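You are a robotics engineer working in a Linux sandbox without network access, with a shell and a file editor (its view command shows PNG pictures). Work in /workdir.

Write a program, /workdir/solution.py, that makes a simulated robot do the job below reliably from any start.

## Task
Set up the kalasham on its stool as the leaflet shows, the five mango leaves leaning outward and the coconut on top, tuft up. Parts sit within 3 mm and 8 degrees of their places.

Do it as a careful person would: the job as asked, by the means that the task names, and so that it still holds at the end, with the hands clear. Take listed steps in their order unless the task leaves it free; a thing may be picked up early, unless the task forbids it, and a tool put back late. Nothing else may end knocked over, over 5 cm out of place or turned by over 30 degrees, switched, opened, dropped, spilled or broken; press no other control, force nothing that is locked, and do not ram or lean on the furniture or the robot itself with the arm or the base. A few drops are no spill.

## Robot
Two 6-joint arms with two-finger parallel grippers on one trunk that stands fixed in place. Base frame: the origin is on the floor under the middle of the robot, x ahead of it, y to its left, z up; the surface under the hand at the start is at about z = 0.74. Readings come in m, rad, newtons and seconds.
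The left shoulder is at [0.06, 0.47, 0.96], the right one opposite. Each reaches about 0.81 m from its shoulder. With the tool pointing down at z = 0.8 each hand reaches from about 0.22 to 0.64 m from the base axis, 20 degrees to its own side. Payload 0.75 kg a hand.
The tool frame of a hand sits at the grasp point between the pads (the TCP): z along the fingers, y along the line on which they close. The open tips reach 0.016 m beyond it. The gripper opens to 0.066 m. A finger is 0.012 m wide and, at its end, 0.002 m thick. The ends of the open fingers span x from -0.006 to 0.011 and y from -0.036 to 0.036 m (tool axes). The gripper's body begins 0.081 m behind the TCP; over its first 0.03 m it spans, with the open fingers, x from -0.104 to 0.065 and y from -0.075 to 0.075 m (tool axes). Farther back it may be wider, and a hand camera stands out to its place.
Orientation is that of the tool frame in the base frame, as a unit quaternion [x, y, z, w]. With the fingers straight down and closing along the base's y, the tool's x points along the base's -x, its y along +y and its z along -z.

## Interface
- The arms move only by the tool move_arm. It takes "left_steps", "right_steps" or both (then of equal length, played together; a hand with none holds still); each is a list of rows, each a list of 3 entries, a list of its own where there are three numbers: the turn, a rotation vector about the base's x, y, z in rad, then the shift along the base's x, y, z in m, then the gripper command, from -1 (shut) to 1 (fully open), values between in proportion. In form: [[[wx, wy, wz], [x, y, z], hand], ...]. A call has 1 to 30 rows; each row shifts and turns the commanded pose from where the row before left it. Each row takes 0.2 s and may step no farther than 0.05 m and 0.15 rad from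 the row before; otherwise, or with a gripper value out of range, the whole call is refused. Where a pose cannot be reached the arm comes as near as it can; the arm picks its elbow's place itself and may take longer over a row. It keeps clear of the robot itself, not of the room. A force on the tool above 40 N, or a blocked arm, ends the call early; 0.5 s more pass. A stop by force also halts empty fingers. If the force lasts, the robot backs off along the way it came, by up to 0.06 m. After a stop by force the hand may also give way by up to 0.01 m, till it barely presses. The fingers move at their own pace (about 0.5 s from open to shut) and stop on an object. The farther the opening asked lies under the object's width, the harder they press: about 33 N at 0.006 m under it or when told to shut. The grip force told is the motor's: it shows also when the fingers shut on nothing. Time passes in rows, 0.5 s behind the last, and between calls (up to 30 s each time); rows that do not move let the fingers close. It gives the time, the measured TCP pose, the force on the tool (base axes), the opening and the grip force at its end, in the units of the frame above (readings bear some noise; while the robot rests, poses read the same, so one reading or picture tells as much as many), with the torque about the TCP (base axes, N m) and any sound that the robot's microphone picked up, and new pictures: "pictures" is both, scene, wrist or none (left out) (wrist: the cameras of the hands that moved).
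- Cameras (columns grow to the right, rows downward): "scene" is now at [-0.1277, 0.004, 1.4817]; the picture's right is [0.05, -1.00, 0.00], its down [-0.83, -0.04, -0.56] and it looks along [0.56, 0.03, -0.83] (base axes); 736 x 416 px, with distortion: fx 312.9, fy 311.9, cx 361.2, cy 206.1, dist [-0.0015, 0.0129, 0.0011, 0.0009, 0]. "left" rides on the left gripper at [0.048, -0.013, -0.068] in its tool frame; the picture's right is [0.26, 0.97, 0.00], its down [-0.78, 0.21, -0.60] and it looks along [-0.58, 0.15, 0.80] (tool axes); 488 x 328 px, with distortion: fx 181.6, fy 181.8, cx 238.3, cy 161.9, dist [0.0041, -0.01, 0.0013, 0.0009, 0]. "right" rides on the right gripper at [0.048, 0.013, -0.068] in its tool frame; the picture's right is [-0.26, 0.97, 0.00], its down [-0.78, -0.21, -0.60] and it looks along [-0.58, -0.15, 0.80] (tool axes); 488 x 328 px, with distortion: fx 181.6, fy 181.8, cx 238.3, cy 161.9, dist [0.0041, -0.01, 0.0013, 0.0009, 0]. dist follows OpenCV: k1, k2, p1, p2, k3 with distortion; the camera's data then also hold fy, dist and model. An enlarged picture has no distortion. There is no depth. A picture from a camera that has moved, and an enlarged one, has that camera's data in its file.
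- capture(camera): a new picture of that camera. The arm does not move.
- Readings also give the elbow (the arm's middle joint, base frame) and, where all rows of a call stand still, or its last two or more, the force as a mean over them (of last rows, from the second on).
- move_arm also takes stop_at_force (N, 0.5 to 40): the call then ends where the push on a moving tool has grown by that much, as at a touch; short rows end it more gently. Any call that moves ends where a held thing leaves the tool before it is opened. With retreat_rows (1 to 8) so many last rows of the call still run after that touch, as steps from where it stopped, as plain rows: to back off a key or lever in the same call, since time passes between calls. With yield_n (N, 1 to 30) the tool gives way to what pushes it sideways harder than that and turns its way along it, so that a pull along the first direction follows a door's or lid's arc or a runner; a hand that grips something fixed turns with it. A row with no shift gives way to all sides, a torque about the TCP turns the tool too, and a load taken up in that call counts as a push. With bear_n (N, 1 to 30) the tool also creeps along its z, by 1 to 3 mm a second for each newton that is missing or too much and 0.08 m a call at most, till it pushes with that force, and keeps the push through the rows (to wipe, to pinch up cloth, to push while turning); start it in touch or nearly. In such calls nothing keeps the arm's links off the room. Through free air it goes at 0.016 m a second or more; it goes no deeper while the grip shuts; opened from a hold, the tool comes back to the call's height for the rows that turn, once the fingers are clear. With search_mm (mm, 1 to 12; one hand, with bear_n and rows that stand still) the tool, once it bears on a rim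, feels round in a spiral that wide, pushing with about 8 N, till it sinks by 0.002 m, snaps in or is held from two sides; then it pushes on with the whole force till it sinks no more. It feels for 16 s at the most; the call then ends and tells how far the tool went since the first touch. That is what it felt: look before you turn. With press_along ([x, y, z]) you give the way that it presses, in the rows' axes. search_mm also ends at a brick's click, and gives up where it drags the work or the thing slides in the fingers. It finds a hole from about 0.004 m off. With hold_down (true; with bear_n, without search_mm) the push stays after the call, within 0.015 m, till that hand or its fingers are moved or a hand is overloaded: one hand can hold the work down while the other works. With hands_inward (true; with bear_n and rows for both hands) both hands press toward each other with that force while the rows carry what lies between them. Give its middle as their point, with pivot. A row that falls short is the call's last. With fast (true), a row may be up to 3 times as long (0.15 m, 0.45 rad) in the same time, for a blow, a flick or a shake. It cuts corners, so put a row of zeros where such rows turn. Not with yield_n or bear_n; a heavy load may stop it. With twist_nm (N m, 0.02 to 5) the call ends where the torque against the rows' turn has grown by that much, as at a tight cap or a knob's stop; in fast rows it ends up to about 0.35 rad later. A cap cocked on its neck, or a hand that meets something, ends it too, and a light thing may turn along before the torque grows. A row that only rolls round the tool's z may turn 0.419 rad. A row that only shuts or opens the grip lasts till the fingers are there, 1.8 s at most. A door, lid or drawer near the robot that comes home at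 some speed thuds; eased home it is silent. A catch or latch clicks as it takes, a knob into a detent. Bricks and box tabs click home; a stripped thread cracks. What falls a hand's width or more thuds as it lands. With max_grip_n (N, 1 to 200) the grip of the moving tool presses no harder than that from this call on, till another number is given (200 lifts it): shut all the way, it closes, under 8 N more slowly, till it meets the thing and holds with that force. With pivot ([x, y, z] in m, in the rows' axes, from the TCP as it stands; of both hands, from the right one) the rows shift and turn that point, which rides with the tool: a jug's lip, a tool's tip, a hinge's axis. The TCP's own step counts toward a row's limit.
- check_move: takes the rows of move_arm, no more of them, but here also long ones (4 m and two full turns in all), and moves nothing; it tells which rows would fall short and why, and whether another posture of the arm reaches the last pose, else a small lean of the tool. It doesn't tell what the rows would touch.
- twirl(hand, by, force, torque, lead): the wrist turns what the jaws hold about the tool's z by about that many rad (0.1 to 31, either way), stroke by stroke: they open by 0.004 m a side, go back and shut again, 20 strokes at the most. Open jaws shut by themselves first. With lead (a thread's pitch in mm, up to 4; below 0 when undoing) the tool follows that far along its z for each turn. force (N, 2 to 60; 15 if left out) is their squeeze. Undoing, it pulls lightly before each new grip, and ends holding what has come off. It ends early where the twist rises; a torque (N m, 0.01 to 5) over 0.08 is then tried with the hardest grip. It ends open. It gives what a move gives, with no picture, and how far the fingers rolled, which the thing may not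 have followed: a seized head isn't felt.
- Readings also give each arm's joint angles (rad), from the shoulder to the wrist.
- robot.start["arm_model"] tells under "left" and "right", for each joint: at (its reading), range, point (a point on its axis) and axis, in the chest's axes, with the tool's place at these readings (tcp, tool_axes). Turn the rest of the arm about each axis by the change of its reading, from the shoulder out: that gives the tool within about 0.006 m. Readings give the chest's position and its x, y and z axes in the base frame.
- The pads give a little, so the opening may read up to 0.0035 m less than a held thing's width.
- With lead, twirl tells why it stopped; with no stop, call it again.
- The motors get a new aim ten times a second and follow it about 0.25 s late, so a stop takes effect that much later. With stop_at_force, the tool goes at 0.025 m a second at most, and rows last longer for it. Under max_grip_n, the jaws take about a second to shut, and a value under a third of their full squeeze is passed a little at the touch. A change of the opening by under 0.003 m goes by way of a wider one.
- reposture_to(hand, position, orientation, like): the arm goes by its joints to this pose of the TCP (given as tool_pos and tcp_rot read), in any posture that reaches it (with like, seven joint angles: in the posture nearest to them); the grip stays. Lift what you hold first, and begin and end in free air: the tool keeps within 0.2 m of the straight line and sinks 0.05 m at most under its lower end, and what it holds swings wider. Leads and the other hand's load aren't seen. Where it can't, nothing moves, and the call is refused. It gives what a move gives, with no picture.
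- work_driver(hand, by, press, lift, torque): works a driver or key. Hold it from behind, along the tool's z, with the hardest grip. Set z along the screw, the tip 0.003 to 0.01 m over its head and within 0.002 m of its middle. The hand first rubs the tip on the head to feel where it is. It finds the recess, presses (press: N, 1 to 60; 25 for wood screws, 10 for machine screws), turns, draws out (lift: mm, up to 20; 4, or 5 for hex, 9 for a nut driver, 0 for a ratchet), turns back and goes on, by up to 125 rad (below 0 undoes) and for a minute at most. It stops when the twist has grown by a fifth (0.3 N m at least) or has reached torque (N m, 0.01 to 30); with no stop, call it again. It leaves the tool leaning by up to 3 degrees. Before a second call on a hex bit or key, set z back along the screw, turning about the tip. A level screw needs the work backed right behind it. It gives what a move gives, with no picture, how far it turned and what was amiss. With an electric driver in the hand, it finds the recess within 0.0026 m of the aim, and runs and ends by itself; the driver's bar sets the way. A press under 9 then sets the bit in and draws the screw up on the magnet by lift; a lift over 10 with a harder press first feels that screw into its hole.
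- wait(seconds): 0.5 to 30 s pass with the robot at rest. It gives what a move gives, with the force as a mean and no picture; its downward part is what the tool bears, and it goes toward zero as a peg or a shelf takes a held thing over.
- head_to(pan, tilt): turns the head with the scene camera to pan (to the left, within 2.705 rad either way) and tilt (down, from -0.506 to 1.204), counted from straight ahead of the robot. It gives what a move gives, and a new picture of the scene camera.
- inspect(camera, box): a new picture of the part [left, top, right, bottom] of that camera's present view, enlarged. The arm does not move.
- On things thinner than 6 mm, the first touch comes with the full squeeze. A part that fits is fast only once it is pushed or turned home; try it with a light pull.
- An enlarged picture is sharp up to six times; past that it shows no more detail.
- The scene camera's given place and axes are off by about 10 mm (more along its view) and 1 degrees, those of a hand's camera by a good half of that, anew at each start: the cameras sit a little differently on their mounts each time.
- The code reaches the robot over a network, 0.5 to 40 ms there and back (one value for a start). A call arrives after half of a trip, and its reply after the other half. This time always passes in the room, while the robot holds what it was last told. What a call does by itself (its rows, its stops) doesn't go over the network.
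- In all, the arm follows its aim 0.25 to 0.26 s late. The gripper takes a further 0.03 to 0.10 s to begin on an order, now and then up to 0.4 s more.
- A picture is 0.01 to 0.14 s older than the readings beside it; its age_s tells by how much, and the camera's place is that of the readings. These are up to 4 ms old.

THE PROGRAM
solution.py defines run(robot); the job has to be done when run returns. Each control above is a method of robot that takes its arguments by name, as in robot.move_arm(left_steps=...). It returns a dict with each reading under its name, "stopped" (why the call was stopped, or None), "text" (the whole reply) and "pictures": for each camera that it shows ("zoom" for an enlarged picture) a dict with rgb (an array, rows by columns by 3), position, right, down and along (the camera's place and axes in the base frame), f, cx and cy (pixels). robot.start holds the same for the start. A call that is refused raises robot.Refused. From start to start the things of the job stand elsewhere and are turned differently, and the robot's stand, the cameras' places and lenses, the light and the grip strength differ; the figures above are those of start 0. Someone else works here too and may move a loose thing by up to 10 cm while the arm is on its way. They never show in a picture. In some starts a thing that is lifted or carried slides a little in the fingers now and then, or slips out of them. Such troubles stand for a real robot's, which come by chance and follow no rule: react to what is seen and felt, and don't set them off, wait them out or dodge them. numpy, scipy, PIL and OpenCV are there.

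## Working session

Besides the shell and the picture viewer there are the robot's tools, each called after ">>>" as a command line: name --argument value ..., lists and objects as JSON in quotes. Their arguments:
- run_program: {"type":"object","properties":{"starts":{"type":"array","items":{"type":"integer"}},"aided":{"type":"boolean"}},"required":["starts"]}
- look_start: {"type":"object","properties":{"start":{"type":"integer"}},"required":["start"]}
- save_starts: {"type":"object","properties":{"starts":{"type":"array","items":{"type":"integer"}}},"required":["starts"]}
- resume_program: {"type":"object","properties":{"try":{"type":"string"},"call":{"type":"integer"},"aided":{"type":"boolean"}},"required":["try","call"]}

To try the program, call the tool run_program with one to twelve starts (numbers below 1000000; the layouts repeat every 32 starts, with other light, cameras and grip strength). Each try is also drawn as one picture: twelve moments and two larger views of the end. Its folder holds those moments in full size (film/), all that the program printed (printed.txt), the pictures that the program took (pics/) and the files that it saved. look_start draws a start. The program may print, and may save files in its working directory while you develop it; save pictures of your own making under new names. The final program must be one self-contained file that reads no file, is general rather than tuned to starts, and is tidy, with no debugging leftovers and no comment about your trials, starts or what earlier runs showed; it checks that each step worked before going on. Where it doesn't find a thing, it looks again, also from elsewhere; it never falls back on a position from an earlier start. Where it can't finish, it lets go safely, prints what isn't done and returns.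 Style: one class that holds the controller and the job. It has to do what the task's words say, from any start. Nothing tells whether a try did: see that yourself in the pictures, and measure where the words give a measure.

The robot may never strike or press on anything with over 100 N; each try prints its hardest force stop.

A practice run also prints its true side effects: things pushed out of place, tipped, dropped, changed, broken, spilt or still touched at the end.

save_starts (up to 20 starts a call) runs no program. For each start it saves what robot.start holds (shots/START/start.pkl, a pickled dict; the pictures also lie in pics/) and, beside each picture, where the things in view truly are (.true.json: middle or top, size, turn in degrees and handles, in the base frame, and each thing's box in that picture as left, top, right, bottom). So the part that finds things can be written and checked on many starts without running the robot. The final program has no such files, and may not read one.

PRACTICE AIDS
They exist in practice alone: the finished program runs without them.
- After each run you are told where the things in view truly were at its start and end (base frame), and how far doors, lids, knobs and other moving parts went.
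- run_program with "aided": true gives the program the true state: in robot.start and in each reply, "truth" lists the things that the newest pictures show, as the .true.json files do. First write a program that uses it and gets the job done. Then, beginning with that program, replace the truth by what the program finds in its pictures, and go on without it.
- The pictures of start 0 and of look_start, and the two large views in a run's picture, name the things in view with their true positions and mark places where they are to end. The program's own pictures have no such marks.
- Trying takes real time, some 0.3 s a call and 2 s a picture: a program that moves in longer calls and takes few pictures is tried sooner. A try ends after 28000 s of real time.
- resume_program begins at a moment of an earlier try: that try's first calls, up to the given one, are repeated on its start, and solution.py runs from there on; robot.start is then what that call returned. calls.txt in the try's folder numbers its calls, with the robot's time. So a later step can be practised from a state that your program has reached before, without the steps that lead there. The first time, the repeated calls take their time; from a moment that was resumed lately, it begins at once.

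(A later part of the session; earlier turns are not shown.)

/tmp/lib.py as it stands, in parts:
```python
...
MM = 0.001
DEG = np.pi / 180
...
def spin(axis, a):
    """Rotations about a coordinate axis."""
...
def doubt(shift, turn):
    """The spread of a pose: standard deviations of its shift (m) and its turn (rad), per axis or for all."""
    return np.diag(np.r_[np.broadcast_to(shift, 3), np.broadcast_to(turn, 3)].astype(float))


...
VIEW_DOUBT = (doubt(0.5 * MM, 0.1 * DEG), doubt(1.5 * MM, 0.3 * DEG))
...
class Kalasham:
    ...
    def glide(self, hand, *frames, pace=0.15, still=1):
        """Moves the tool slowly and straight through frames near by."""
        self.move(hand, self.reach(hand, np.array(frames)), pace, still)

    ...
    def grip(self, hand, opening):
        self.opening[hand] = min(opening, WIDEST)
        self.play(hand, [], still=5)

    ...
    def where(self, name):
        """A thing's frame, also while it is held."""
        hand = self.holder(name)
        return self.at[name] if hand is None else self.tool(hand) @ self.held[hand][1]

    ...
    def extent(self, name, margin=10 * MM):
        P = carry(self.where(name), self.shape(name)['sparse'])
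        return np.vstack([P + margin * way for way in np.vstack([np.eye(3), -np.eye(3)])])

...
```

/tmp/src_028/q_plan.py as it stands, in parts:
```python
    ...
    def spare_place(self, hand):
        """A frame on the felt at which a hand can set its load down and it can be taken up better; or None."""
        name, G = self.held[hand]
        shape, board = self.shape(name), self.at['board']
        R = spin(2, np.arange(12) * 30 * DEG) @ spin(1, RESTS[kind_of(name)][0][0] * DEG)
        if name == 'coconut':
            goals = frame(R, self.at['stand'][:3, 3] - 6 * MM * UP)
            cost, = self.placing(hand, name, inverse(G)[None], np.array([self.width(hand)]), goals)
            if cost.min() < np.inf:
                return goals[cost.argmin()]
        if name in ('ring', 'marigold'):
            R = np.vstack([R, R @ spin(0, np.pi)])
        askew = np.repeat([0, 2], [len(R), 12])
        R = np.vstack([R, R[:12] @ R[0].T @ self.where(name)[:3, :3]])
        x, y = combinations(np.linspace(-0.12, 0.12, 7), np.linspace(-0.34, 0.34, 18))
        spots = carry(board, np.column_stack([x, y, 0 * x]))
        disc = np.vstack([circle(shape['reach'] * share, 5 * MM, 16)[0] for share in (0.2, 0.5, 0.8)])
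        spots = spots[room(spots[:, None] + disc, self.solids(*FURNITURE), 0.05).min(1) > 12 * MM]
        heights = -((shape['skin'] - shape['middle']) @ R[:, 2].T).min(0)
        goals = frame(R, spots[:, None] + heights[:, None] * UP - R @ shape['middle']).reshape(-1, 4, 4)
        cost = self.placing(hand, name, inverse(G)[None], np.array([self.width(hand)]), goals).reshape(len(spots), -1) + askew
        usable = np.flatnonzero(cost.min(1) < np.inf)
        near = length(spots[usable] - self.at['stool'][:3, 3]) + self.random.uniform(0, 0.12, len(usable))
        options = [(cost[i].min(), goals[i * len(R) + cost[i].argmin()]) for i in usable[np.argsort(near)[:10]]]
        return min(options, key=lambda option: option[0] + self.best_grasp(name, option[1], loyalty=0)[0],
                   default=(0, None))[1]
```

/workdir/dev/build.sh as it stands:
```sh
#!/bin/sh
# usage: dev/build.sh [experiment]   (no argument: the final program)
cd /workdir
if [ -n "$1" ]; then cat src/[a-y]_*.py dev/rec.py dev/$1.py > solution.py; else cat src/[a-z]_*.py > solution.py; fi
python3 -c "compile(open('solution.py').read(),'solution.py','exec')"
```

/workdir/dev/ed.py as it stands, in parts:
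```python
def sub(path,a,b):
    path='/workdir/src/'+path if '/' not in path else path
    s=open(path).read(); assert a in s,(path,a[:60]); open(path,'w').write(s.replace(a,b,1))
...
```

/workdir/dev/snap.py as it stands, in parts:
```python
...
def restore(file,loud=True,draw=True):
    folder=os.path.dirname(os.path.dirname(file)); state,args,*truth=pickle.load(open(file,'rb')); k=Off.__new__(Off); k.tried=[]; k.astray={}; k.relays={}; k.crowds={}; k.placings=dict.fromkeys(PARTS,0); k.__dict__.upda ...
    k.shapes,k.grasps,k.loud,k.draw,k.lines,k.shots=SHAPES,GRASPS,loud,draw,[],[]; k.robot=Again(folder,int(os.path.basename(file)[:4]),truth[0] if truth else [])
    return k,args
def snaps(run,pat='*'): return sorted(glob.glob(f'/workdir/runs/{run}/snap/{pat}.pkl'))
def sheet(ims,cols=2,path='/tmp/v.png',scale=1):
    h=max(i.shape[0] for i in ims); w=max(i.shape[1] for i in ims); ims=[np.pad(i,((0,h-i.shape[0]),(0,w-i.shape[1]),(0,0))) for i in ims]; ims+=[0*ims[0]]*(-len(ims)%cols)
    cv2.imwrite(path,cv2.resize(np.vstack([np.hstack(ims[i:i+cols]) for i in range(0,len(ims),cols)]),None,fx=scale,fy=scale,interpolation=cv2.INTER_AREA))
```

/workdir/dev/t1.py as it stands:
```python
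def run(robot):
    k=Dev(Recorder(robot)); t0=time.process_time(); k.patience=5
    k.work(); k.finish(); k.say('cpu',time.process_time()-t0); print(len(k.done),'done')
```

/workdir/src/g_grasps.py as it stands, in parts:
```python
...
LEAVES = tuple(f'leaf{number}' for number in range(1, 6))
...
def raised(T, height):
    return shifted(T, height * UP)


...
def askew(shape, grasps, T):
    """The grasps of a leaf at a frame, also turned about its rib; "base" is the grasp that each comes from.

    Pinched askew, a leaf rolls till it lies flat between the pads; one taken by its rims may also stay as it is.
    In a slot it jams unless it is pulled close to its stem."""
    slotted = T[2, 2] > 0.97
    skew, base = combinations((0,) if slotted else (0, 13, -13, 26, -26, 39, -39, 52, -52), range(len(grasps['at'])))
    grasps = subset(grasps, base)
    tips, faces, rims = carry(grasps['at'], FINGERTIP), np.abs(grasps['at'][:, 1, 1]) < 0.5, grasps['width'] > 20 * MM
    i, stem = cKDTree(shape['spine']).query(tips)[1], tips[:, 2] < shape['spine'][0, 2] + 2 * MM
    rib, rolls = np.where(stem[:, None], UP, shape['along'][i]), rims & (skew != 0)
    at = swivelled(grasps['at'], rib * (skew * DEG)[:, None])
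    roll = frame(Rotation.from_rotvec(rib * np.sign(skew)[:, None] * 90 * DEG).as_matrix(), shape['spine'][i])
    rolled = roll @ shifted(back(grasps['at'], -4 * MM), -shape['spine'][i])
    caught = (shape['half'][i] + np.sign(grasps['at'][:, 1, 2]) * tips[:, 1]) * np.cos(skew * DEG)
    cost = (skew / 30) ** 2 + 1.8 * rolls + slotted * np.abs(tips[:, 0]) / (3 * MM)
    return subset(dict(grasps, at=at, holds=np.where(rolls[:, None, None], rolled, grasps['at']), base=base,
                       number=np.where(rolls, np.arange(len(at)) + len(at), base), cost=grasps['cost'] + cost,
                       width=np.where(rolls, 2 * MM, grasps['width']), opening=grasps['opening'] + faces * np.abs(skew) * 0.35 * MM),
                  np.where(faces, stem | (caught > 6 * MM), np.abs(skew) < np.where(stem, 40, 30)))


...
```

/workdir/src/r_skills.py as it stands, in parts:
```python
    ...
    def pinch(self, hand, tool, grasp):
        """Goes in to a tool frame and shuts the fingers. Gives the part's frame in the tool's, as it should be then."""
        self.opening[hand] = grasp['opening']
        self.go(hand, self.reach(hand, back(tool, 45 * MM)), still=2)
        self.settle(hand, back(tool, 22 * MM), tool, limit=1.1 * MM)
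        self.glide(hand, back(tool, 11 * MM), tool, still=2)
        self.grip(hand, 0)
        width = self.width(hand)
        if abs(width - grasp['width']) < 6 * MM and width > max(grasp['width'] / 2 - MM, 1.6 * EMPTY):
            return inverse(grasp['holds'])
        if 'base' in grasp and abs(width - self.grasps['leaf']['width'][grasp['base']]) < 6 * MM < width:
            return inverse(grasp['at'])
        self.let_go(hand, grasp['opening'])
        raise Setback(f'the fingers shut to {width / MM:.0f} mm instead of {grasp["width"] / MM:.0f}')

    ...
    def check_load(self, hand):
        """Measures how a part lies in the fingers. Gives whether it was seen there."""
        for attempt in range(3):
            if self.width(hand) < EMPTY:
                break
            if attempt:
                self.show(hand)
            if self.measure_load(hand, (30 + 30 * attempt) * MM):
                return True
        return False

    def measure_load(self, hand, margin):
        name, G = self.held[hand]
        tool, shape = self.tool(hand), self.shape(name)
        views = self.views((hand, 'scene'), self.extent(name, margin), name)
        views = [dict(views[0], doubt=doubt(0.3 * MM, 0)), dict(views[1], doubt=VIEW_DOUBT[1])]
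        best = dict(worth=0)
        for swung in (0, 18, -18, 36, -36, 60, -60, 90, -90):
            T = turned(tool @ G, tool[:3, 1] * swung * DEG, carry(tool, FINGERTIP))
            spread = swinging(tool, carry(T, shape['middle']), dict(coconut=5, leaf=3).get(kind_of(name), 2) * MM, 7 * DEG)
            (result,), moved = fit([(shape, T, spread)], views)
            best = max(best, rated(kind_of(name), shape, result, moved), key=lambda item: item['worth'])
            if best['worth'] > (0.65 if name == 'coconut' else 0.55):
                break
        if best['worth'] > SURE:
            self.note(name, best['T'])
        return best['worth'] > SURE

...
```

```bash
cd /workdir; cat src/f_find.py | sed -n 1,60p; grep -n "def make_leaf" -A32 src/c_solids.py; grep -n "VIEW_DOUBT\|^SURE\|^EMPTY" src/*.py | head; grep -n "def swinging" -A12 src/d_vision.py
```

```text
# ---------------------------------------------------------------- finding things

# Hue (degrees: middle and half range) and least saturation, where the table counts as white.
COLOURS = dict(felt=(-11, 11, 0.35), leaf=(128, 72, 0.17), pot=(15, 11, 0.28), collar=(40, 13, 0.42),
               ring=(29, 24, 0.42), marigold=(38, 19, 0.6), coconut=(36, 15, 0.3))
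# How things may lie: tilt about their y, then roll about the level line ahead (degrees), and turns to try.
RESTS = dict(ring=[(0, 0, 1), (90, 0, 8)], pot=[(0, 0, 1), (53, 0, 12), (100, 0, 12)], marigold=[(0, 0, 1)],
             collar=[(0, 0, 1), (22, 0, 6), (180, 0, 1)], coconut=[(0, 0, 1), (108, 0, 24)],
             leaf=[(54.6, roll, 30) for roll in (0, 24, -24, 46, -46, 75, -75, 180)])
SLOTS = frame(p=[(0.02, -0.16 - 0.05 * slot, 0.002) for slot in range(5)])


def table_white(view, board=None):
    """The colour of the bare table in a view, or None if little of it shows; with no board, that of its lighter part."""
    height, width = view['rgb'].shape[:2]
    uv = np.column_stack(combinations(np.arange(0, width, 6), np.arange(0, height, 6)))
    rgb, spots = view['rgb'][uv[:, 1], uv[:, 0]].astype(float), on_plane(view, uv, TABLE)
    if board is None:
        bare = (np.abs(spots - WORK_AREA.mean(0)) < np.ptp(WORK_AREA, axis=0) / 2).T[:2].all(0)
        bare &= rgb.min(1) > np.percentile(rgb[bare].min(1), 65)
    else:
        x, y, _ = np.abs(into(board, spots)).T
        bare = ((x > 0.17) | (y > 0.4)) & (x < 0.23) & (y < 0.5)
    bare &= (rgb.min(1) > 0.5 * rgb.max(1)) & (rgb.min(1) > 45) & (rgb.max(1) < 250)
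    return np.median(rgb[bare] / rgb[bare, 1:2], 0) if bare.sum() > 40 else None


def likeness(view, kind):
    """How well each pixel's colour suits a kind of thing, from 0 to 1."""
    if kind in view:
        return view[kind]
    if 'hsv' not in view:
        rgb = cv2.GaussianBlur(view['rgb'], (0, 0), 0.8) / np.float32(view['white'])
        view['hsv'] = cv2.split(cv2.cvtColor(rgb, cv2.COLOR_RGB2HSV))
    (hue, saturation, value), (middle, half, least) = view['hsv'], COLOURS[kind]
    view[kind] = (np.clip((half - np.abs(wrap(hue - middle, 360))) / (0.4 * half) + 0.5, 0, 1)
                  * np.clip((saturation - least) / 0.12 + 0.5, 0, 1) * np.clip(value / 14 - 0.6, 0, 1)).astype(np.float32)
    return view[kind]


def silhouette(uv, shape, pitch):
    """A mask of the given shape that covers skin points, which lie so many pixels apart."""
    reach = max(int(round(0.75 * pitch)), 1)
    mask = np.zeros(np.add(shape, 4 * reach), np.uint8)
    at = np.rint(uv).astype(int) + 2 * reach
    at = at[((at >= 0) & (at < mask.shape[::-1])).all(1)]
    mask[at[:, 1], at[:, 0]] = 1
    mask = cv2.morphologyEx(mask, cv2.MORPH_CLOSE, np.ones((2 * reach + 1,) * 2, np.uint8))
    return mask[2 * reach:-2 * reach, 2 * reach:-2 * reach]


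def cover(view, things):
    """The pixels that the things take up."""
    mask = np.zeros(view['rgb'].shape[:2], np.uint8)
    for shape, T in things:
        P = carry(T, shape['skin'])
        depth = into(view['T'], P)[:, 2]
        P = P[depth > 0.02]
        if len(P) and (shape['edges'] is None or shape['reach'] > 0.1):
            cv2.fillConvexPoly(mask, cv2.convexHull(np.clip(project(view, P), -9999, 9999).astype(np.int32)), 1)
126:def make_leaf(stem=(1.45, 4.1, 24.8), span=92.8, lean=(29.5, 44.7, 57.6), fold=(0.11, 0.45), vein=0.8,
127-              widths=(5.5, 9.45, 12.2, 15.75, 17.3, 16.1, 12.9, 7.9, 1.0)):
128-    """The stem stands on the origin along z; the blade leans toward x, its rims folded up a little."""
129-    s = np.linspace(0, 1, 161)
130-    tilt = np.polyval(np.polyfit([0, 0.5, 1], lean, 2), s) * DEG
131-    along = np.column_stack([np.sin(tilt), 0 * s, np.cos(tilt)])
132-    outward = np.cross(EY, along)
133-    spine = (stem[2] * UP + np.vstack([[0, 0, 0], np.cumsum(along[1:] + along[:-1], 0) * span / 320])) * MM
134-    half = PchipInterpolator([0, 0.06, 0.125, 0.25, 0.4, 0.55, 0.7, 0.85, 1], widths)(s) * MM
135-    size = np.array([stem[0], stem[1], stem[2] / 2]) * MM
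136-    grid = np.stack(np.meshgrid(*[np.arange(-40, 130) * MM] * 2, indexing='ij'), -1)
137-    nearest = cKDTree(spine[:, ::2]).query(grid)[1]
138-
139-    def surface(i, y):
140-        return spine[i] + y[:, None] * EY - fold[0] * np.abs(y)[:, None] * outward[i]
141-
142-    def distance(P):
143-        cell = np.clip(P[..., ::2] / MM + 40.5, 0, 169).astype(int)
144-        i = nearest[cell[..., 0], cell[..., 1]]
145-        d, y = P - spine[i], np.abs(P[..., 1])
146-        beside = np.maximum(y - half[i], np.abs((d * along[i]).sum(-1)) - 1.2 * MM)
147-        above = np.abs((d * outward[i]).sum(-1) + fold[0] * np.minimum(y, half[i])) - 0.9 * MM
148-        blade = np.hypot(np.maximum(above, 0), np.maximum(beside, 0)) + np.minimum(np.maximum(above, beside), 0)
149-        return np.minimum(blade, box_distance(P, size[2] * UP, size))
150-
151-    def edges(eye):
152-        found = []
153-        i = np.arange(0, 161, 5)
154-        for side in (1, -1):
155-            rim = surface(i, side * half[i])
156-            normal = outward[i] + side * fold[0] * EY
157-            facing = np.sign(((rim - eye) * normal).sum(1))
158-            flank = np.sign((rim - eye) @ EY * side)
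src/c_solids.py:8:EMPTY, WIDEST = 0.0004, 0.066
src/d_vision.py:144:VIEW_DOUBT = (doubt(0.5 * MM, 0.1 * DEG), doubt(1.5 * MM, 0.3 * DEG))
src/d_vision.py:145:SURE = 0.45
src/m_core.py:151:                    doubt=VIEW_DOUBT[camera != 'scene'])
src/r_skills.py:18:        worth, = self.measure({name: doubt(3 * MM, 4 * DEG)}, [dict(own, doubt=doubt(0, 0)), dict(head, doubt=VIEW_DOUBT[1])])
src/r_skills.py:139:        views = [dict(views[0], doubt=doubt(0.3 * MM, 0)), dict(views[1], doubt=VIEW_DOUBT[1])]
136:def swinging(tool, middle, shift, turn):
137-    """The spread of a part that may slide between the pads and swing about the line on which they close."""
138-    R, arm = tool[:3, :3], middle - carry(tool, FINGERTIP)
139-    turns = R * [turn / 2, turn, turn / 2]
140-    return np.block([[R * [shift, shift / 2, shift], np.cross(turns.T, arm).T], [np.zeros((3, 3)), turns]])
141-
142-
143-# How far the head's camera and a hand's may be from where they are thought to be.
144-VIEW_DOUBT = (doubt(0.5 * MM, 0.1 * DEG), doubt(1.5 * MM, 0.3 * DEG))
145-SURE = 0.45
146-
147-
148-def normal_motion(view, P, normal, about):
```

```bash
cd /workdir; cat dev/snap.py | head -60; cat dev/ed.py; grep -n "load leaf" runs/029_start153/log.txt | cut -c1-170; sed -n 148,246p src/d_vision.py
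```

```text
"restores the program's state at a snapshot of a run"
import tools
from tools import *
exec(compile(open('/workdir/dev/rec.py').read(),'rec.py','exec'),tools.__dict__)
from tools import Dev, drawn, TRUE
from functools import cache
SHAPES=make_shapes(); GRASPS={k:make_grasps(k,SHAPES[k]) for k in SEATS}
log_of=cache(load_log)
class Again:
    "gives the logged replies again"
    def __init__(s,folder,n,truth): s.L=log_of(folder); s.n=n; s.truth=truth; s.start=s.L[0][2]
    def __getattr__(s,name):
        def call(**kw):
            s.n+=1; assert s.L[s.n][0]==name,(s.n,name); r=with_rgb(s.L[s.n][2]); s.truth=r.get('truth') or s.truth; return r
        return call
class Off(Dev):
    def say(s,*a): s.lines.append(' '.join(map(str,a))); s.loud and print(s.lines[-1])
    def snap(s,*a): pass
    def picture(s,tag,names,views):
        items=[(s.shape(n),s.where(n)) for n in names if n in s.at or s.holder(n)]
        if items and s.draw: s.shots.append(np.hstack([drawn(v,items) for v in views]))
    def unpacked(s,d):
        v=dict(d,blind=[(s.shapes[x] if isinstance(x,str) else getattr(tools,x[0])(*x[1:]),T) for x,T in d['blind']])
        if 'rgb' not in v: v['rgb']=cv2.imread(s.robot.L[d['call']][2]['pictures']['zoom']['file'])[...,::-1].copy()
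        return v
def restore(file,loud=True,draw=True):
    folder=os.path.dirname(os.path.dirname(file)); state,args,*truth=pickle.load(open(file,'rb')); k=Off.__new__(Off); k.tried=[]; k.astray={}; k.relays={}; k.crowds={}; k.placings=dict.fromkeys(PARTS,0); k.__dict__.update(state)
    k.shapes,k.grasps,k.loud,k.draw,k.lines,k.shots=SHAPES,GRASPS,loud,draw,[],[]; k.robot=Again(folder,int(os.path.basename(file)[:4]),truth[0] if truth else [])
    return k,args
def snaps(run,pat='*'): return sorted(glob.glob(f'/workdir/runs/{run}/snap/{pat}.pkl'))
def sheet(ims,cols=2,path='/tmp/v.png',scale=1):
    h=max(i.shape[0] for i in ims); w=max(i.shape[1] for i in ims); ims=[np.pad(i,((0,h-i.shape[0]),(0,w-i.shape[1]),(0,0))) for i in ims]; ims+=[0*ims[0]]*(-len(ims)%cols)
    cv2.imwrite(path,cv2.resize(np.vstack([np.hstack(ims[i:i+cols]) for i in range(0,len(ims),cols)]),None,fx=scale,fy=scale,interpolation=cv2.INTER_AREA))
def sub(path,a,b):
    path='/workdir/src/'+path if '/' not in path else path
    s=open(path).read(); assert a in s,(path,a[:60]); open(path,'w').write(s.replace(a,b,1))
def between(path,a,b,new):
    path='/workdir/src/'+path if '/' not in path else path
    s=open(path).read(); i=s.index(a); j=s.index(b,i) if b else len(s); open(path,'w').write(s[:i]+new+s[j:])
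15:  66  169s   load leaf3 0.65 0.79/30 0.83/34 tries 1 shift [-0.1 -0.7  1.6] turn [ 0. -1. -1.] w 1.6 err[3 1 1] tilt 89/90
23:  83  211s   load leaf3 0.59 0.00/0 0.79/33 tries 1 shift [0.5 0.1 0.7] turn [0. 1. 0.] w 7.0 err[ 2 -1 -1] tilt 130/129
30:  98  241s   load leaf3 0.76 0.55/6 0.88/65 tries 1 shift [0.1 0.3 0.1] turn [ 1. -0.  0.] w 2.4 err[-1 -1  0] tilt 99/99
41: 118  288s   load leaf4 0.57 0.78/8 0.65/37 tries 1 shift [4.  0.1 1.5] turn [-0. 12. -3.] w 2.3 err[1 2 0] tilt 94/93
49: 135  325s   load leaf4 0.21 0.32/36 0.00/0 tries 9 shift [ 2.9 -0.8  0.6] turn [ 2. 95.  0.] w 1.5 err[0 0 0] tilt 78/73
50: 138  331s   load leaf4 0.65 0.50/9 0.91/37 tries 1 shift [0.4 0.9 1.3] turn [ 2.  4. -1.] w 1.5 err[0 2 0] tilt 81/80
57: 154  365s   load leaf4 0.59 0.78/48 1.00/1 tries 1 shift [-1.   0.   0.5] turn [ 2. -1.  0.] w 2.0 err[ 1  3 -1] tilt 80/80
68: 174  411s   load leaf5 0.19 0.61/10 0.17/32 tries 9 shift [2.3 0.6 3.3] turn [ 1. 42. -0.] w 7.7 err[ 8 -6 -3] tilt 56/58
69: 177  417s   load leaf5 0.30 0.84/8 0.30/47 tries 9 shift [-1.5  0.2 -1.4] turn [-2. 10.  3.] w 7.9 err[ 9 -7  0] tilt 56/57
70: 180  425s   load leaf5 0.32 0.62/10 0.34/62 tries 9 shift [-2.3  0.2  0.8] turn [-2. -4. -7.] w 7.9 err[12  3 -1] tilt 42/43
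78: 198  464s   load leaf1 0.70 0.74/66 0.81/44 tries 1 shift [-1.1 -0.6 -1.9] turn [ 5. -0.  1.] w 32.4 err[ 4  0 -2] tilt 59/59
def normal_motion(view, P, normal, about):
    """Pixels along each normal per unit of shift, and of turn about a point, of the sampled points."""
    Q = into(view['T'], P)
    g = np.column_stack([normal, -(normal * Q[:, :2]).sum(1) / Q[:, 2]]) * (view['f'] / Q[:, 2:])
    g = g @ view['T'][:3, :3].T
    return np.hstack([g, np.cross(P - about, g)])


def blur(gains):
    """About how many mm of doubt are left, given the information (per mm²) on the places of some parts."""
    return np.sqrt(np.trace(np.linalg.inv(gains + 0.1 * np.eye(3)), axis1=1, axis2=2).sum())


def fit(parts, views, search=True, seed=0):
    """Lays solids (shape, frame, doubt) over the edges in the views; a view's "doubt" lets its camera move.

    Gives for each part a dict: "T", "cov" (of its middle's shift and its turn), "match" (the share of its
    visible edge samples that lie on an edge), "count" and "per_view"; and the views as they were moved.
    """
    rng = np.random.default_rng(seed)
    views = [dict(view, tones=tones(view), blind=[thing for thing in view['blind'] if any(
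        before(view, *part[:2], [thing]) for part in parts)]) for view in views]
    spreads = [part[2] for part in parts] + [view.get('doubt', doubt(0, 0)) for view in views]
    pivots = [carry(T, shape['middle']) for shape, T, _ in parts]
    pivots += [pivots[0]] * len(views)
    starts = [part[1] for part in parts] + [view['T'] for view in views]
    size = 6 * len(spreads)
    u = np.zeros(size)

    def linearise(scale, least):
        moves = [S @ x for S, x in zip(spreads, u.reshape(-1, 6))]
        now = [shifted(turned(T, m[3:], c), m[:3]) for T, m, c in zip(starts, moves, pivots)]
        moved = [dict(view, T=T) for view, T in zip(views, now[len(parts):])]
        found = []
        for k, view in enumerate(moved, len(parts)):
            for i, (shape, _, _) in enumerate(parts):
                others = [(part[0], now[j]) for j, part in enumerate(parts) if j != i]
                P, uv, normal, kind = outline(view, shape, now[i], others)
                coarse = np.maximum(shape.get('rough', 0) * view['f'] / into(view['T'], P)[:, 2:], 1)
                J = np.zeros((len(P), size))
                for b, sign in ((i, 1), (k, -1)):
                    J[:, 6 * b:6 * b + 6] = sign * normal_motion(view, P, normal, pivots[b] + moves[b][:3]) @ spreads[b]
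                found.append((i, k - len(parts), view, uv, normal * coarse, kind, J / coarse))
        J = np.vstack([item[6] for item in found])
        if len(J) < 12:
            return now, moved, J, None, None
        span = int(np.clip(3 * scale * np.percentile(length(J), 80), least, 70))
        table = np.vstack([edge_strength(*item[2:6], span) for item in found if len(item[3])])
        return now, moved, J, table, np.vstack([np.tile(item[:2], (len(item[3]), 1)) for item in found])

    for scale in (1.0, 0.45, 0.15) if search else ():
        _, _, J, table, _ = linearise(scale, 5)
        if table is None:
            break
        span = table.shape[1] // 2
        table = np.maximum(table - gaussian_filter1d(table, 5, axis=1), 0) + 0.25 * table
        mean, root, rows = np.zeros(size), np.eye(size) * scale, np.arange(len(J)) * table.shape[1]
        for _ in range(7):
            tries = mean + rng.standard_normal((500, size)) @ root.T
            tries[0] = mean
            blur = np.clip(np.median(length(J @ root)) / 4, 0.5, 5)
            soft = gaussian_filter1d(maximum_filter1d(table, int(blur) * 2 + 1, axis=1), blur, axis=1).ravel()
            at = np.clip(np.rint((tries @ J.T).astype(np.float32)) + span, 0, 2 * span).astype(int)
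            worth = soft[at + rows].mean(1) - 0.002 * ((u + tries) ** 2).sum(1)
            best = tries[np.argsort(-worth)[:40]]
            new = np.average(best, 0, weights=np.linspace(1, 0.1, 40) ** 2)
            spread = (best - new).T @ (best - new) / 40
            root = np.linalg.cholesky(0.8 * spread + 0.2 * root @ root.T + 1e-8 * np.eye(size))
            mean = new
        u = u + mean
    normal_matrix = np.eye(size)
    for width in (3.0, 2.0, 1.3, 1.0):
        _, _, J, table, _ = linearise(0, int(2.5 * width) + 2)
        if table is None:
            break
        offset, strength = nearest_edges(table, width)
        step = np.zeros(size)
        for _ in range(4):
            w = strength / (1 + ((offset - J @ step) / (0.6 * width)) ** 2) ** 2 * 0.5
            normal_matrix = (J.T * w) @ J + np.eye(size)
            step = np.linalg.solve(normal_matrix, (J.T * w) @ offset - u)
        u = u + step
    now, moved, J, table, owner = linearise(0, 4)
    cov = np.linalg.inv(normal_matrix)
    if table is None:
        good, owner = np.zeros(0), np.zeros((0, 2))
    else:
        offset, strength = nearest_edges(table, 1.0)
        good = (strength > 0) * np.exp(-0.5 * (offset / 0.9) ** 2)
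    results = []
    for i in range(len(parts)):
        mine, b = owner[:, 0] == i, slice(6 * i, 6 * i + 6)
        shares = [good[mine & (owner[:, 1] == k)] for k in range(len(views))]
        results.append(dict(T=now[i], cov=spreads[i] @ cov[b, b] @ spreads[i].T, count=int(mine.sum()),
                            match=good[mine].sum() / max(mine.sum(), 1), strain=length(u[b]),
                            per_view=[(x.sum() / max(len(x), 1), len(x)) for x in shares]))
    return results, moved
```

```bash
cd /workdir; export OMP_NUM_THREADS=1 OPENBLAS_NUM_THREADS=1; cp -r src /tmp/src_029; cat > /tmp/e1.py <<'E'
import sys; sys.path.insert(0,'/workdir/dev')
from ed import *
sub('g_grasps.py',"""    cost = (skew / 30) ** 2 + 1.8 * rolls + slotted * np.abs(tips[:, 0]) / (3 * MM)
""","""    slips = (faces & ~stem) * np.abs(skew) / 26 * (12 * MM / np.maximum(caught, MM)) ** 2
    cost = (skew / 30) ** 2 + 1.8 * rolls + slips + slotted * np.abs(tips[:, 0]) / (3 * MM)
""")
sub('r_skills.py',"""        self.grip(hand, 0)
        width = self.width(hand)
""","""        self.grip(hand, 0)
        if 'base' in grasp and grasp['width'] + 6 * MM < self.width(hand) < 22 * MM:
            # The leaf has jammed half rolled against the felt; lifted, it rolls on.
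            self.glide(hand, raised(self.tool(hand), 8 * MM), still=3)
        width = self.width(hand)
""")
sub('r_skills.py',"""            if self.measure_load(hand, (30 + 30 * attempt) * MM):
""","""            if self.measure_load(hand, 1 + attempt):
""")
sub('r_skills.py',"""    def measure_load(self, hand, margin):
        name, G = self.held[hand]
        tool, shape = self.tool(hand), self.shape(name)
        views = self.views((hand, 'scene'), self.extent(name, margin), name)
        views = [dict(views[0], doubt=doubt(0.3 * MM, 0)), dict(views[1], doubt=VIEW_DOUBT[1])]
""","""    def measure_load(self, hand, leeway):
        name, G = self.held[hand]
        tool, shape = self.tool(hand), self.shape(name)
        views = self.views((hand, 'scene'), self.extent(name, leeway * 30 * MM), name)
        views = [dict(views[0], doubt=doubt(0.3 * MM, 0)), dict(views[1], doubt=VIEW_DOUBT[1] * leeway)]
""")
sub('q_plan.py',"""        askew = np.repeat([0, 2], [len(R), 12])
        R = np.vstack([R, R[:12] @ R[0].T @ self.where(name)[:3, :3]])
""","""        poses = [self.where(name)[:3, :3]] + [spin(0, roll * DEG) @ R[0] for roll in (35, -35, 70, -70) if name in LEAVES]
        askew = np.repeat([0, 2], [len(R), 12 * len(poses)])
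        R = np.vstack([R] + [R[:12] @ R[0].T @ pose for pose in poses])
""")
E
python3 /tmp/e1.py; dev/build.sh t1; sed -n 1,30p dev/tools.py; ls runs/029_start153/snap | grep load | tr '\n' ' '
cat > /tmp/l1.py <<'E'
import sys; sys.path.insert(0,'/workdir/dev')
from snap import *
ims=[]
for n in ('0172','0175','0178','0133'):
    f=snaps('029_start153',n+'_load')
    for lee in (1,2,3):
        k,(hand,)=restore(f[0]); k.measure_load(hand,lee)
        if lee==3: ims+=k.shots
sheet(ims,2)
E
python3 /tmp/l1.py
```

```text
import pickle, time, glob, sys, os
_src=''.join(open(f).read() for f in sorted(glob.glob('/workdir/src/[a-y]_*.py'))); open('/tmp/lib.py','w').write(_src); exec(compile(_src,'/tmp/lib.py','exec'))
np.set_printoptions(precision=3, suppress=True, linewidth=170)
from mont import mont
def overlay(view,items,s=2,crop=None,pad=15):
    im=cv2.resize(np.ascontiguousarray(view['rgb'][...,::-1]),None,fx=s,fy=s,interpolation=cv2.INTER_CUBIC); al=[]
    for k,(shape,T) in enumerate(items):
        P,uv,n,kind=outline(view,shape,T,[it for j,it in enumerate(items) if j!=k]); al.append(uv)
        for p,nn,kk in zip(uv,n,kind):
            q=(p+0.5)*s-0.5
            cv2.circle(im,tuple(int(x*16) for x in q),16,[(255,255,0),(255,0,255),(255,255,255)][min(kk,2)],-1,cv2.LINE_AA,4)
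            if kk==1 and crop=='n': cv2.line(im,tuple(int(x) for x in q),tuple(int(x) for x in q+nn*6),(255,0,255))
    if crop and sum(len(a) for a in al):
        a=np.vstack(al); c=(a.min(0)+a.max(0))/2; h=(a.max(0)-a.min(0)).max()/2+pad
        im=cv2.getRectSubPix(im,(int(2*h*s),int(2*h*s)),tuple(map(float,c*s)))
    return im
def geo_views():
    V,X,tr=pickle.load(open('/workdir/dev/geo.pkl','rb'))
    return {k:dict(rgb=v['rgb'],T=frame(v['R'],v['C']),f=v['f'],c=v['c'],blind=[],doubt=doubt(0.5*MM,0.15*DEG)) for k,v in V.items()},tr
def shapefit(make,params,sig,T,views,rounds=5,spread=None):
    "params: dict name->value/tuple; sig: same keys -> sd"
    keys=list(params); sizes=[np.size(params[k]) for k in keys]
    x0=np.concatenate([np.ravel(params[k]) for k in keys]).astype(float); sg=np.concatenate([np.broadcast_to(np.ravel(sig[k]),n) for k,n in zip(keys,sizes)]).astype(float)
    def un(x): return {k:(tuple(v) if np.ndim(params[k]) else v[0]) for k,v in zip(keys,np.split(x,np.cumsum(sizes)[:-1]))}
    x=x0.copy(); spread=doubt(2*MM,2*DEG) if spread is None else spread
    (r,),views=fit([(make(**un(x)),T,spread)],views); T=r['T']; ux=np.zeros(len(x)); up=np.zeros(6+6*len(views))
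    for it in range(rounds):
        width=max(1.0,4-it*0.6); sh=make(**un(x)); alt=[make(**un(x+np.eye(len(x))[j]*0.02)) for j in range(len(x))]
        A=[];b=[];W=[]; c=carry(T,sh['middle'])
        for k,v in enumerate(views):
0064_load.pkl 0081_load.pkl 0096_load.pkl 0116_load.pkl 0133_load.pkl 0136_load.pkl 0152_load.pkl 0172_load.pkl 0175_load.pkl 0178_load.pkl 0196_load.pkl   load leaf5 0.19 0.61/10 0.17/32 tries 9 shift [2.3 0.6 3.3] turn [ 1. 42. -0.] w 7.7 err[ 8 -6 -3] tilt 56/58
  load leaf5 0.18 0.67/11 0.15/35 tries 9 shift [2.2 0.9 2.7] turn [ 1. 40.  0.] w 7.7 err[ 8 -6 -3] tilt 56/58
  load leaf5 0.21 0.77/10 0.60/45 tries 9 shift [-1.3  0.2 -1.2] turn [-1.  8.  1.] w 7.7 err[ 8 -6 -3] tilt 56/58
  load leaf5 0.30 0.84/8 0.30/47 tries 9 shift [-1.5  0.2 -1.4] turn [-2. 10.  3.] w 7.9 err[ 9 -7  0] tilt 56/57
  load leaf5 0.30 0.10/4 0.39/48 tries 9 shift [-6.4 -0.1  1.7] turn [ 1. 12.  4.] w 7.9 err[ 9 -7  0] tilt 56/57
  load leaf5 0.32 0.51/8 0.42/48 tries 9 shift [-2.8 -0.2  0.3] turn [-2.  2. -4.] w 7.9 err[ 9 -7  0] tilt 56/57
  load leaf5 0.32 0.62/10 0.34/62 tries 9 shift [-2.3  0.2  0.8] turn [-2. -4. -7.] w 7.9 err[12  3 -1] tilt 42/43
  load leaf5 0.34 0.69/10 0.38/64 tries 9 shift [-1.7  0.7 -0.5] turn [-2. -1. -7.] w 7.9 err[12  3 -1] tilt 42/43
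  load leaf5 0.34 0.69/10 0.38/63 tries 9 shift [-1.9  0.6  0. ] turn [-2. -2. -7.] w 7.9 err[12  3 -1] tilt 42/43
  load leaf4 0.21 0.32/36 0.00/0 tries 9 shift [ 2.9 -0.8  0.6] turn [ 2. 95.  0.] w 1.5 err[0 0 0] tilt 78/73
  load leaf4 0.20 0.84/13 0.14/7 tries 9 shift [-1.3  1.2  0.2] turn [  3. -35.   4.] w 1.5 err[0 0 0] tilt 78/73
  load leaf4 0.21 0.31/37 0.00/0 tries 9 shift [ 3.2 -0.9  0.5] turn [ 2. 95.  0.] w 1.5 err[0 0 0] tilt 78/73
```

View /tmp/v.png

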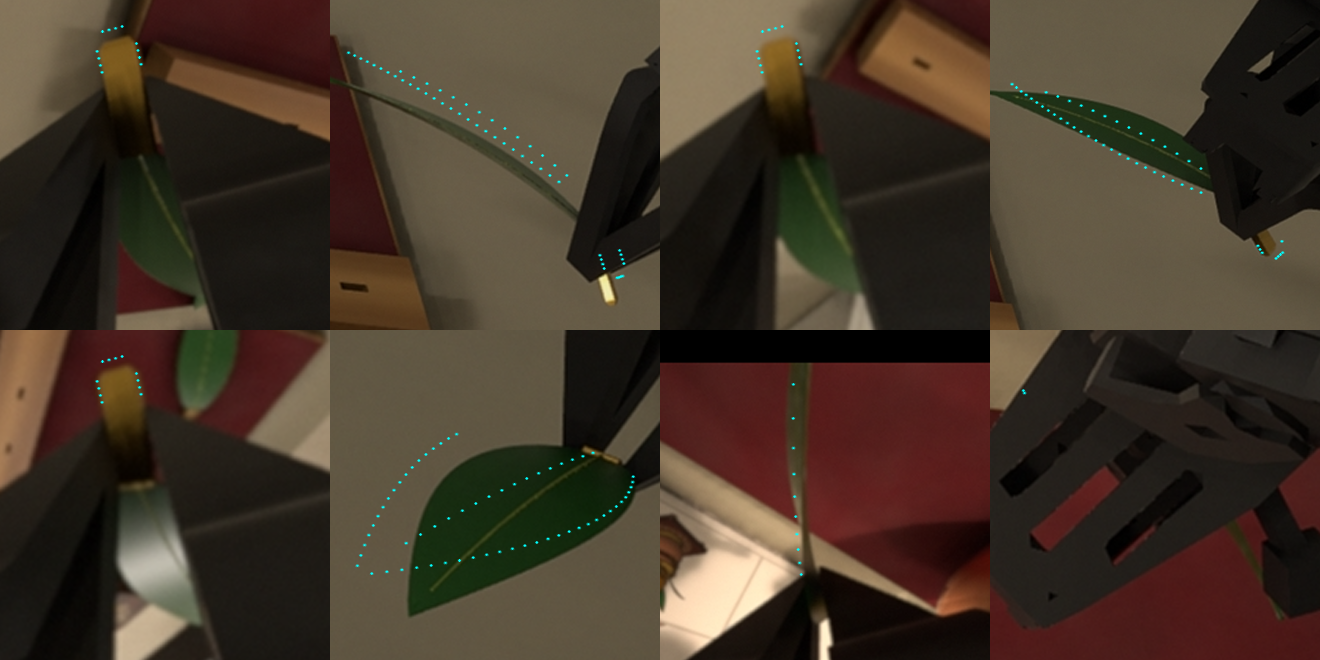

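```bash
cd /workdir; grep -n "def rated" -A32 src/f_find.py; sed -n 58,72p runs/029_start153/log.txt | cut -c1-170
```

```text
222:def rated(kind, shape, result, views):
223-    """A fit with its "worth": how well the edges and the colour in the views agree with it."""
224-    T = result['T']
225-    weights = [count * facing(view, shape, T) for view, (_, count) in zip(views, result['per_view'])]
226-    colours = [fill(view, kind, shape, T) if kind in COLOURS else 1 for view in views]
227-    colour = np.average(colours + [0.7], weights=weights + [5])
228-    return dict(result, worth=result['match'] * np.sqrt(colour) * min(result['count'] / 40, 1))
229-
230-
231-def best_turn(shape, T, turns, views):
232-    """The best fit among turns of a solid about its axis."""
233-    spread = doubt(0.7 * MM, DEG) + np.outer(*[np.r_[0, 0, 0, T[:3, 2]]] * 2) * 3 * DEG
234-    return max((fit([(shape, T @ frame(spin(2, a * DEG)), spread)], views, False)[0][0] for a in turns),
235-               key=lambda result: result['match'])
236-
237-
238-def distinct(shape, candidates, count):
239-    """The best guesses that differ from each other."""
240-    picked = []
241-    for score, T in sorted(candidates, key=lambda item: -item[0]):
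242-        if score < 0.2 or len(picked) == count or (picked and score < 0.65 * picked[0][0]):
243-            break
244-        apart = [gap(T @ frame(p=shape['middle']), other @ frame(p=shape['middle'])) for _, other in picked]
245-        if all(far > 15 * MM or turn > 20 * DEG for far, turn in apart):
246-            picked.append((score, T))
247-    return [T for _, T in picked]
248-
249-
250-def likeliest(views, kind, shape, frames, surfaces, set_down=True):
251-    """The best fit from some guesses, or None. Guesses made in the first view alone are set down on the surfaces."""
252-    results = []
253-    for T in frames:
254-        # A leaf stands upright only in a slot of the rack.
 154  365s PASSED
 154  365s put down left
 156  377s   settle x1 [ 0.2 -0.4 -1.5]
 158  381s   grip left miss [ 0.3 -1.3  0.4] -> [-1.   1.1 -2.6] w 11.8 F 0.1 lean 31
 159  383s CYCLE done
 163  390s   see leaf right ['leaf5 0.71 err[ 5  2 -1] tilt 58/58']
 163  390s approach right leaf5 w8 tip [ 3.  0. 17.] cost 1.9
 166  397s   fit leaf5 0.63 0.87/88 0.51/62 moved 2.0mm 1.4° err[7 1 0] tilt 56/58
 169  405s   settle x2 [-0.8  0.1  0.9]
 171  408s   grip right miss [-1.  -1.4  1. ] -> [-1.1 -1.2  0. ] w 7.7 F 33.3 lean 23
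 174  411s   load leaf5 0.19 0.61/10 0.17/32 tries 9 shift [2.3 0.6 3.3] turn [ 1. 42. -0.] w 7.7 err[ 8 -6 -3] tilt 56/58
 177  417s   load leaf5 0.30 0.84/8 0.30/47 tries 9 shift [-1.5  0.2 -1.4] turn [-2. 10.  3.] w 7.9 err[ 9 -7  0] tilt 56/57
 180  425s   load leaf5 0.32 0.62/10 0.34/62 tries 9 shift [-2.3  0.2  0.8] turn [-2. -4. -7.] w 7.9 err[12  3 -1] tilt 42/43
 183  436s   grip right miss [ 2.2 -1.3  0.8] -> [ 2.  -1.2  0.4] w 23.5 F 0.1 lean 23
 184  438s SETBACK Setback: the leaf is not in the hand as it should be.
```

```bash
cd /workdir; export OMP_NUM_THREADS=1 OPENBLAS_NUM_THREADS=1; sed -i 's/k.patience=5/k.patience=12/' dev/t1.py; dev/build.sh t1; timeout 500 python3 dev/dry.py 7 2>&1 | tail -5
```

```text
             ~~~~~~~~~~^^^^^^
  File "/tmp/lib.py", line 1557, in where
    return self.at[name] if hand is None else self.tool(hand) @ self.held[hand][1]
                                              ~~~~~~~~~~~~~~~~^~~~~~~~~~~~~~~~~~~~
ValueError: matmul: Input operand 1 does not have enough dimensions (has 0, gufunc core with signature (n?,k),(k,m?)->(n?,m?) requires 1)
```

```bash
cd /workdir; export OMP_NUM_THREADS=1 OPENBLAS_NUM_THREADS=1; cat dev/dry.py | cut -c1-220
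```

```text
"runs the job on a kinematic stand-in with blank pictures, to catch slips of the pen"
import p1, tools
from p1 import *
exec(compile(open('/workdir/dev/rec.py').read(),'rec.py','exec'),tools.__dict__)
from tools import Dev, Recorder, os
def inspect(s,camera,box):
    p=dict(s.start['pictures'][camera]); z=p['rgb'].shape[1]/(box[2]-box[0])
    p.update(rgb=np.full_like(p['rgb'],100),f=p['f']*z,cx=(p['cx']-box[0])*z,cy=(p['cy']-box[1])*z); return dict(pictures=dict(zoom=p))
Fake.inspect=inspect
tools._rated=lambda kind,shape,result,views:dict(result,worth=1)
class Dry(Dev):
    def see(s,views,kind,near=None,least=0): return [n for n in PARTS if kind_of(n)==kind and n in s.at and n not in s.done and length(s.middle(n)-near)<.09]
    def misfit(s,name): a,b,c=super().misfit(name); return max(a-.001,0),b,c
    def asked(s,hand,q): return linkage(s.nominal[hand],q)[0]
    def pinch(s,hand,tool,grasp): s.gw=grasp['width']; super().pinch(hand,tool,grasp)
    def grip(s,hand,opening): super().grip(hand,opening or s.gw)
tools.fit=lambda parts,views,search=True,seed=0:([dict(T=p[1],match=1,count=50,per_view=[(1,25)]*len(views)) for p in parts],views)
def dry(n,quiet=False):
    w=world(n); os.makedirs('/tmp/dry',exist_ok=True); f=Fake('runs/011_start34'); os.chdir('/tmp/dry')
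    k=Dry(Recorder(f)); k.at=w.at; k.robot.truth={}; k.white={c:np.ones(3) for c in k.lens}; fails=0; t0=time.process_time(); log=[]
    k.snap=k.picture=lambda *a:None
    if quiet: k.say=lambda *a:log.append(a[0])
    for h in HANDS: k.rest(h)
    k.ready=True; k.patience=4; k.report=lambda t:print(n,t); k.work(); k.finish()
    os.chdir('/workdir'); print(n,'done',len(k.done),'clock %.0f'%k.reply['clock'],'calls',k.robot.n,'cpu %.0f'%(time.process_time()-t0),'pass',log.count('pass'),'put',log.count('put down'),flush=True)
def quiet(n): dry(n,True)
if __name__=='__main__':
    cv2.setNumThreads(1); A=[int(a) for a in sys.argv[1:]]
    if len(A)==1: dry(A[0])
    else:
        from multiprocessing import Pool
        Pool(2).map(quiet,A or range(32),1)
```

```bash
cd /workdir; export OMP_NUM_THREADS=1 OPENBLAS_NUM_THREADS=1; sed -i "s/s.gw=grasp\['width'\]; super().pinch/s.gw=grasp['width']; return super().pinch/" dev/dry.py; timeout 550 python3 dev/dry.py 7 11 2>&1 | tail -5; dev/build.sh t1
```

```text
11 The kalasham is set up.
11 done 10 clock 566 calls 413 cpu 52 pass 2 put 0
7 The kalasham is set up.
7 done 10 clock 592 calls 418 cpu 69 pass 2 put 0
```

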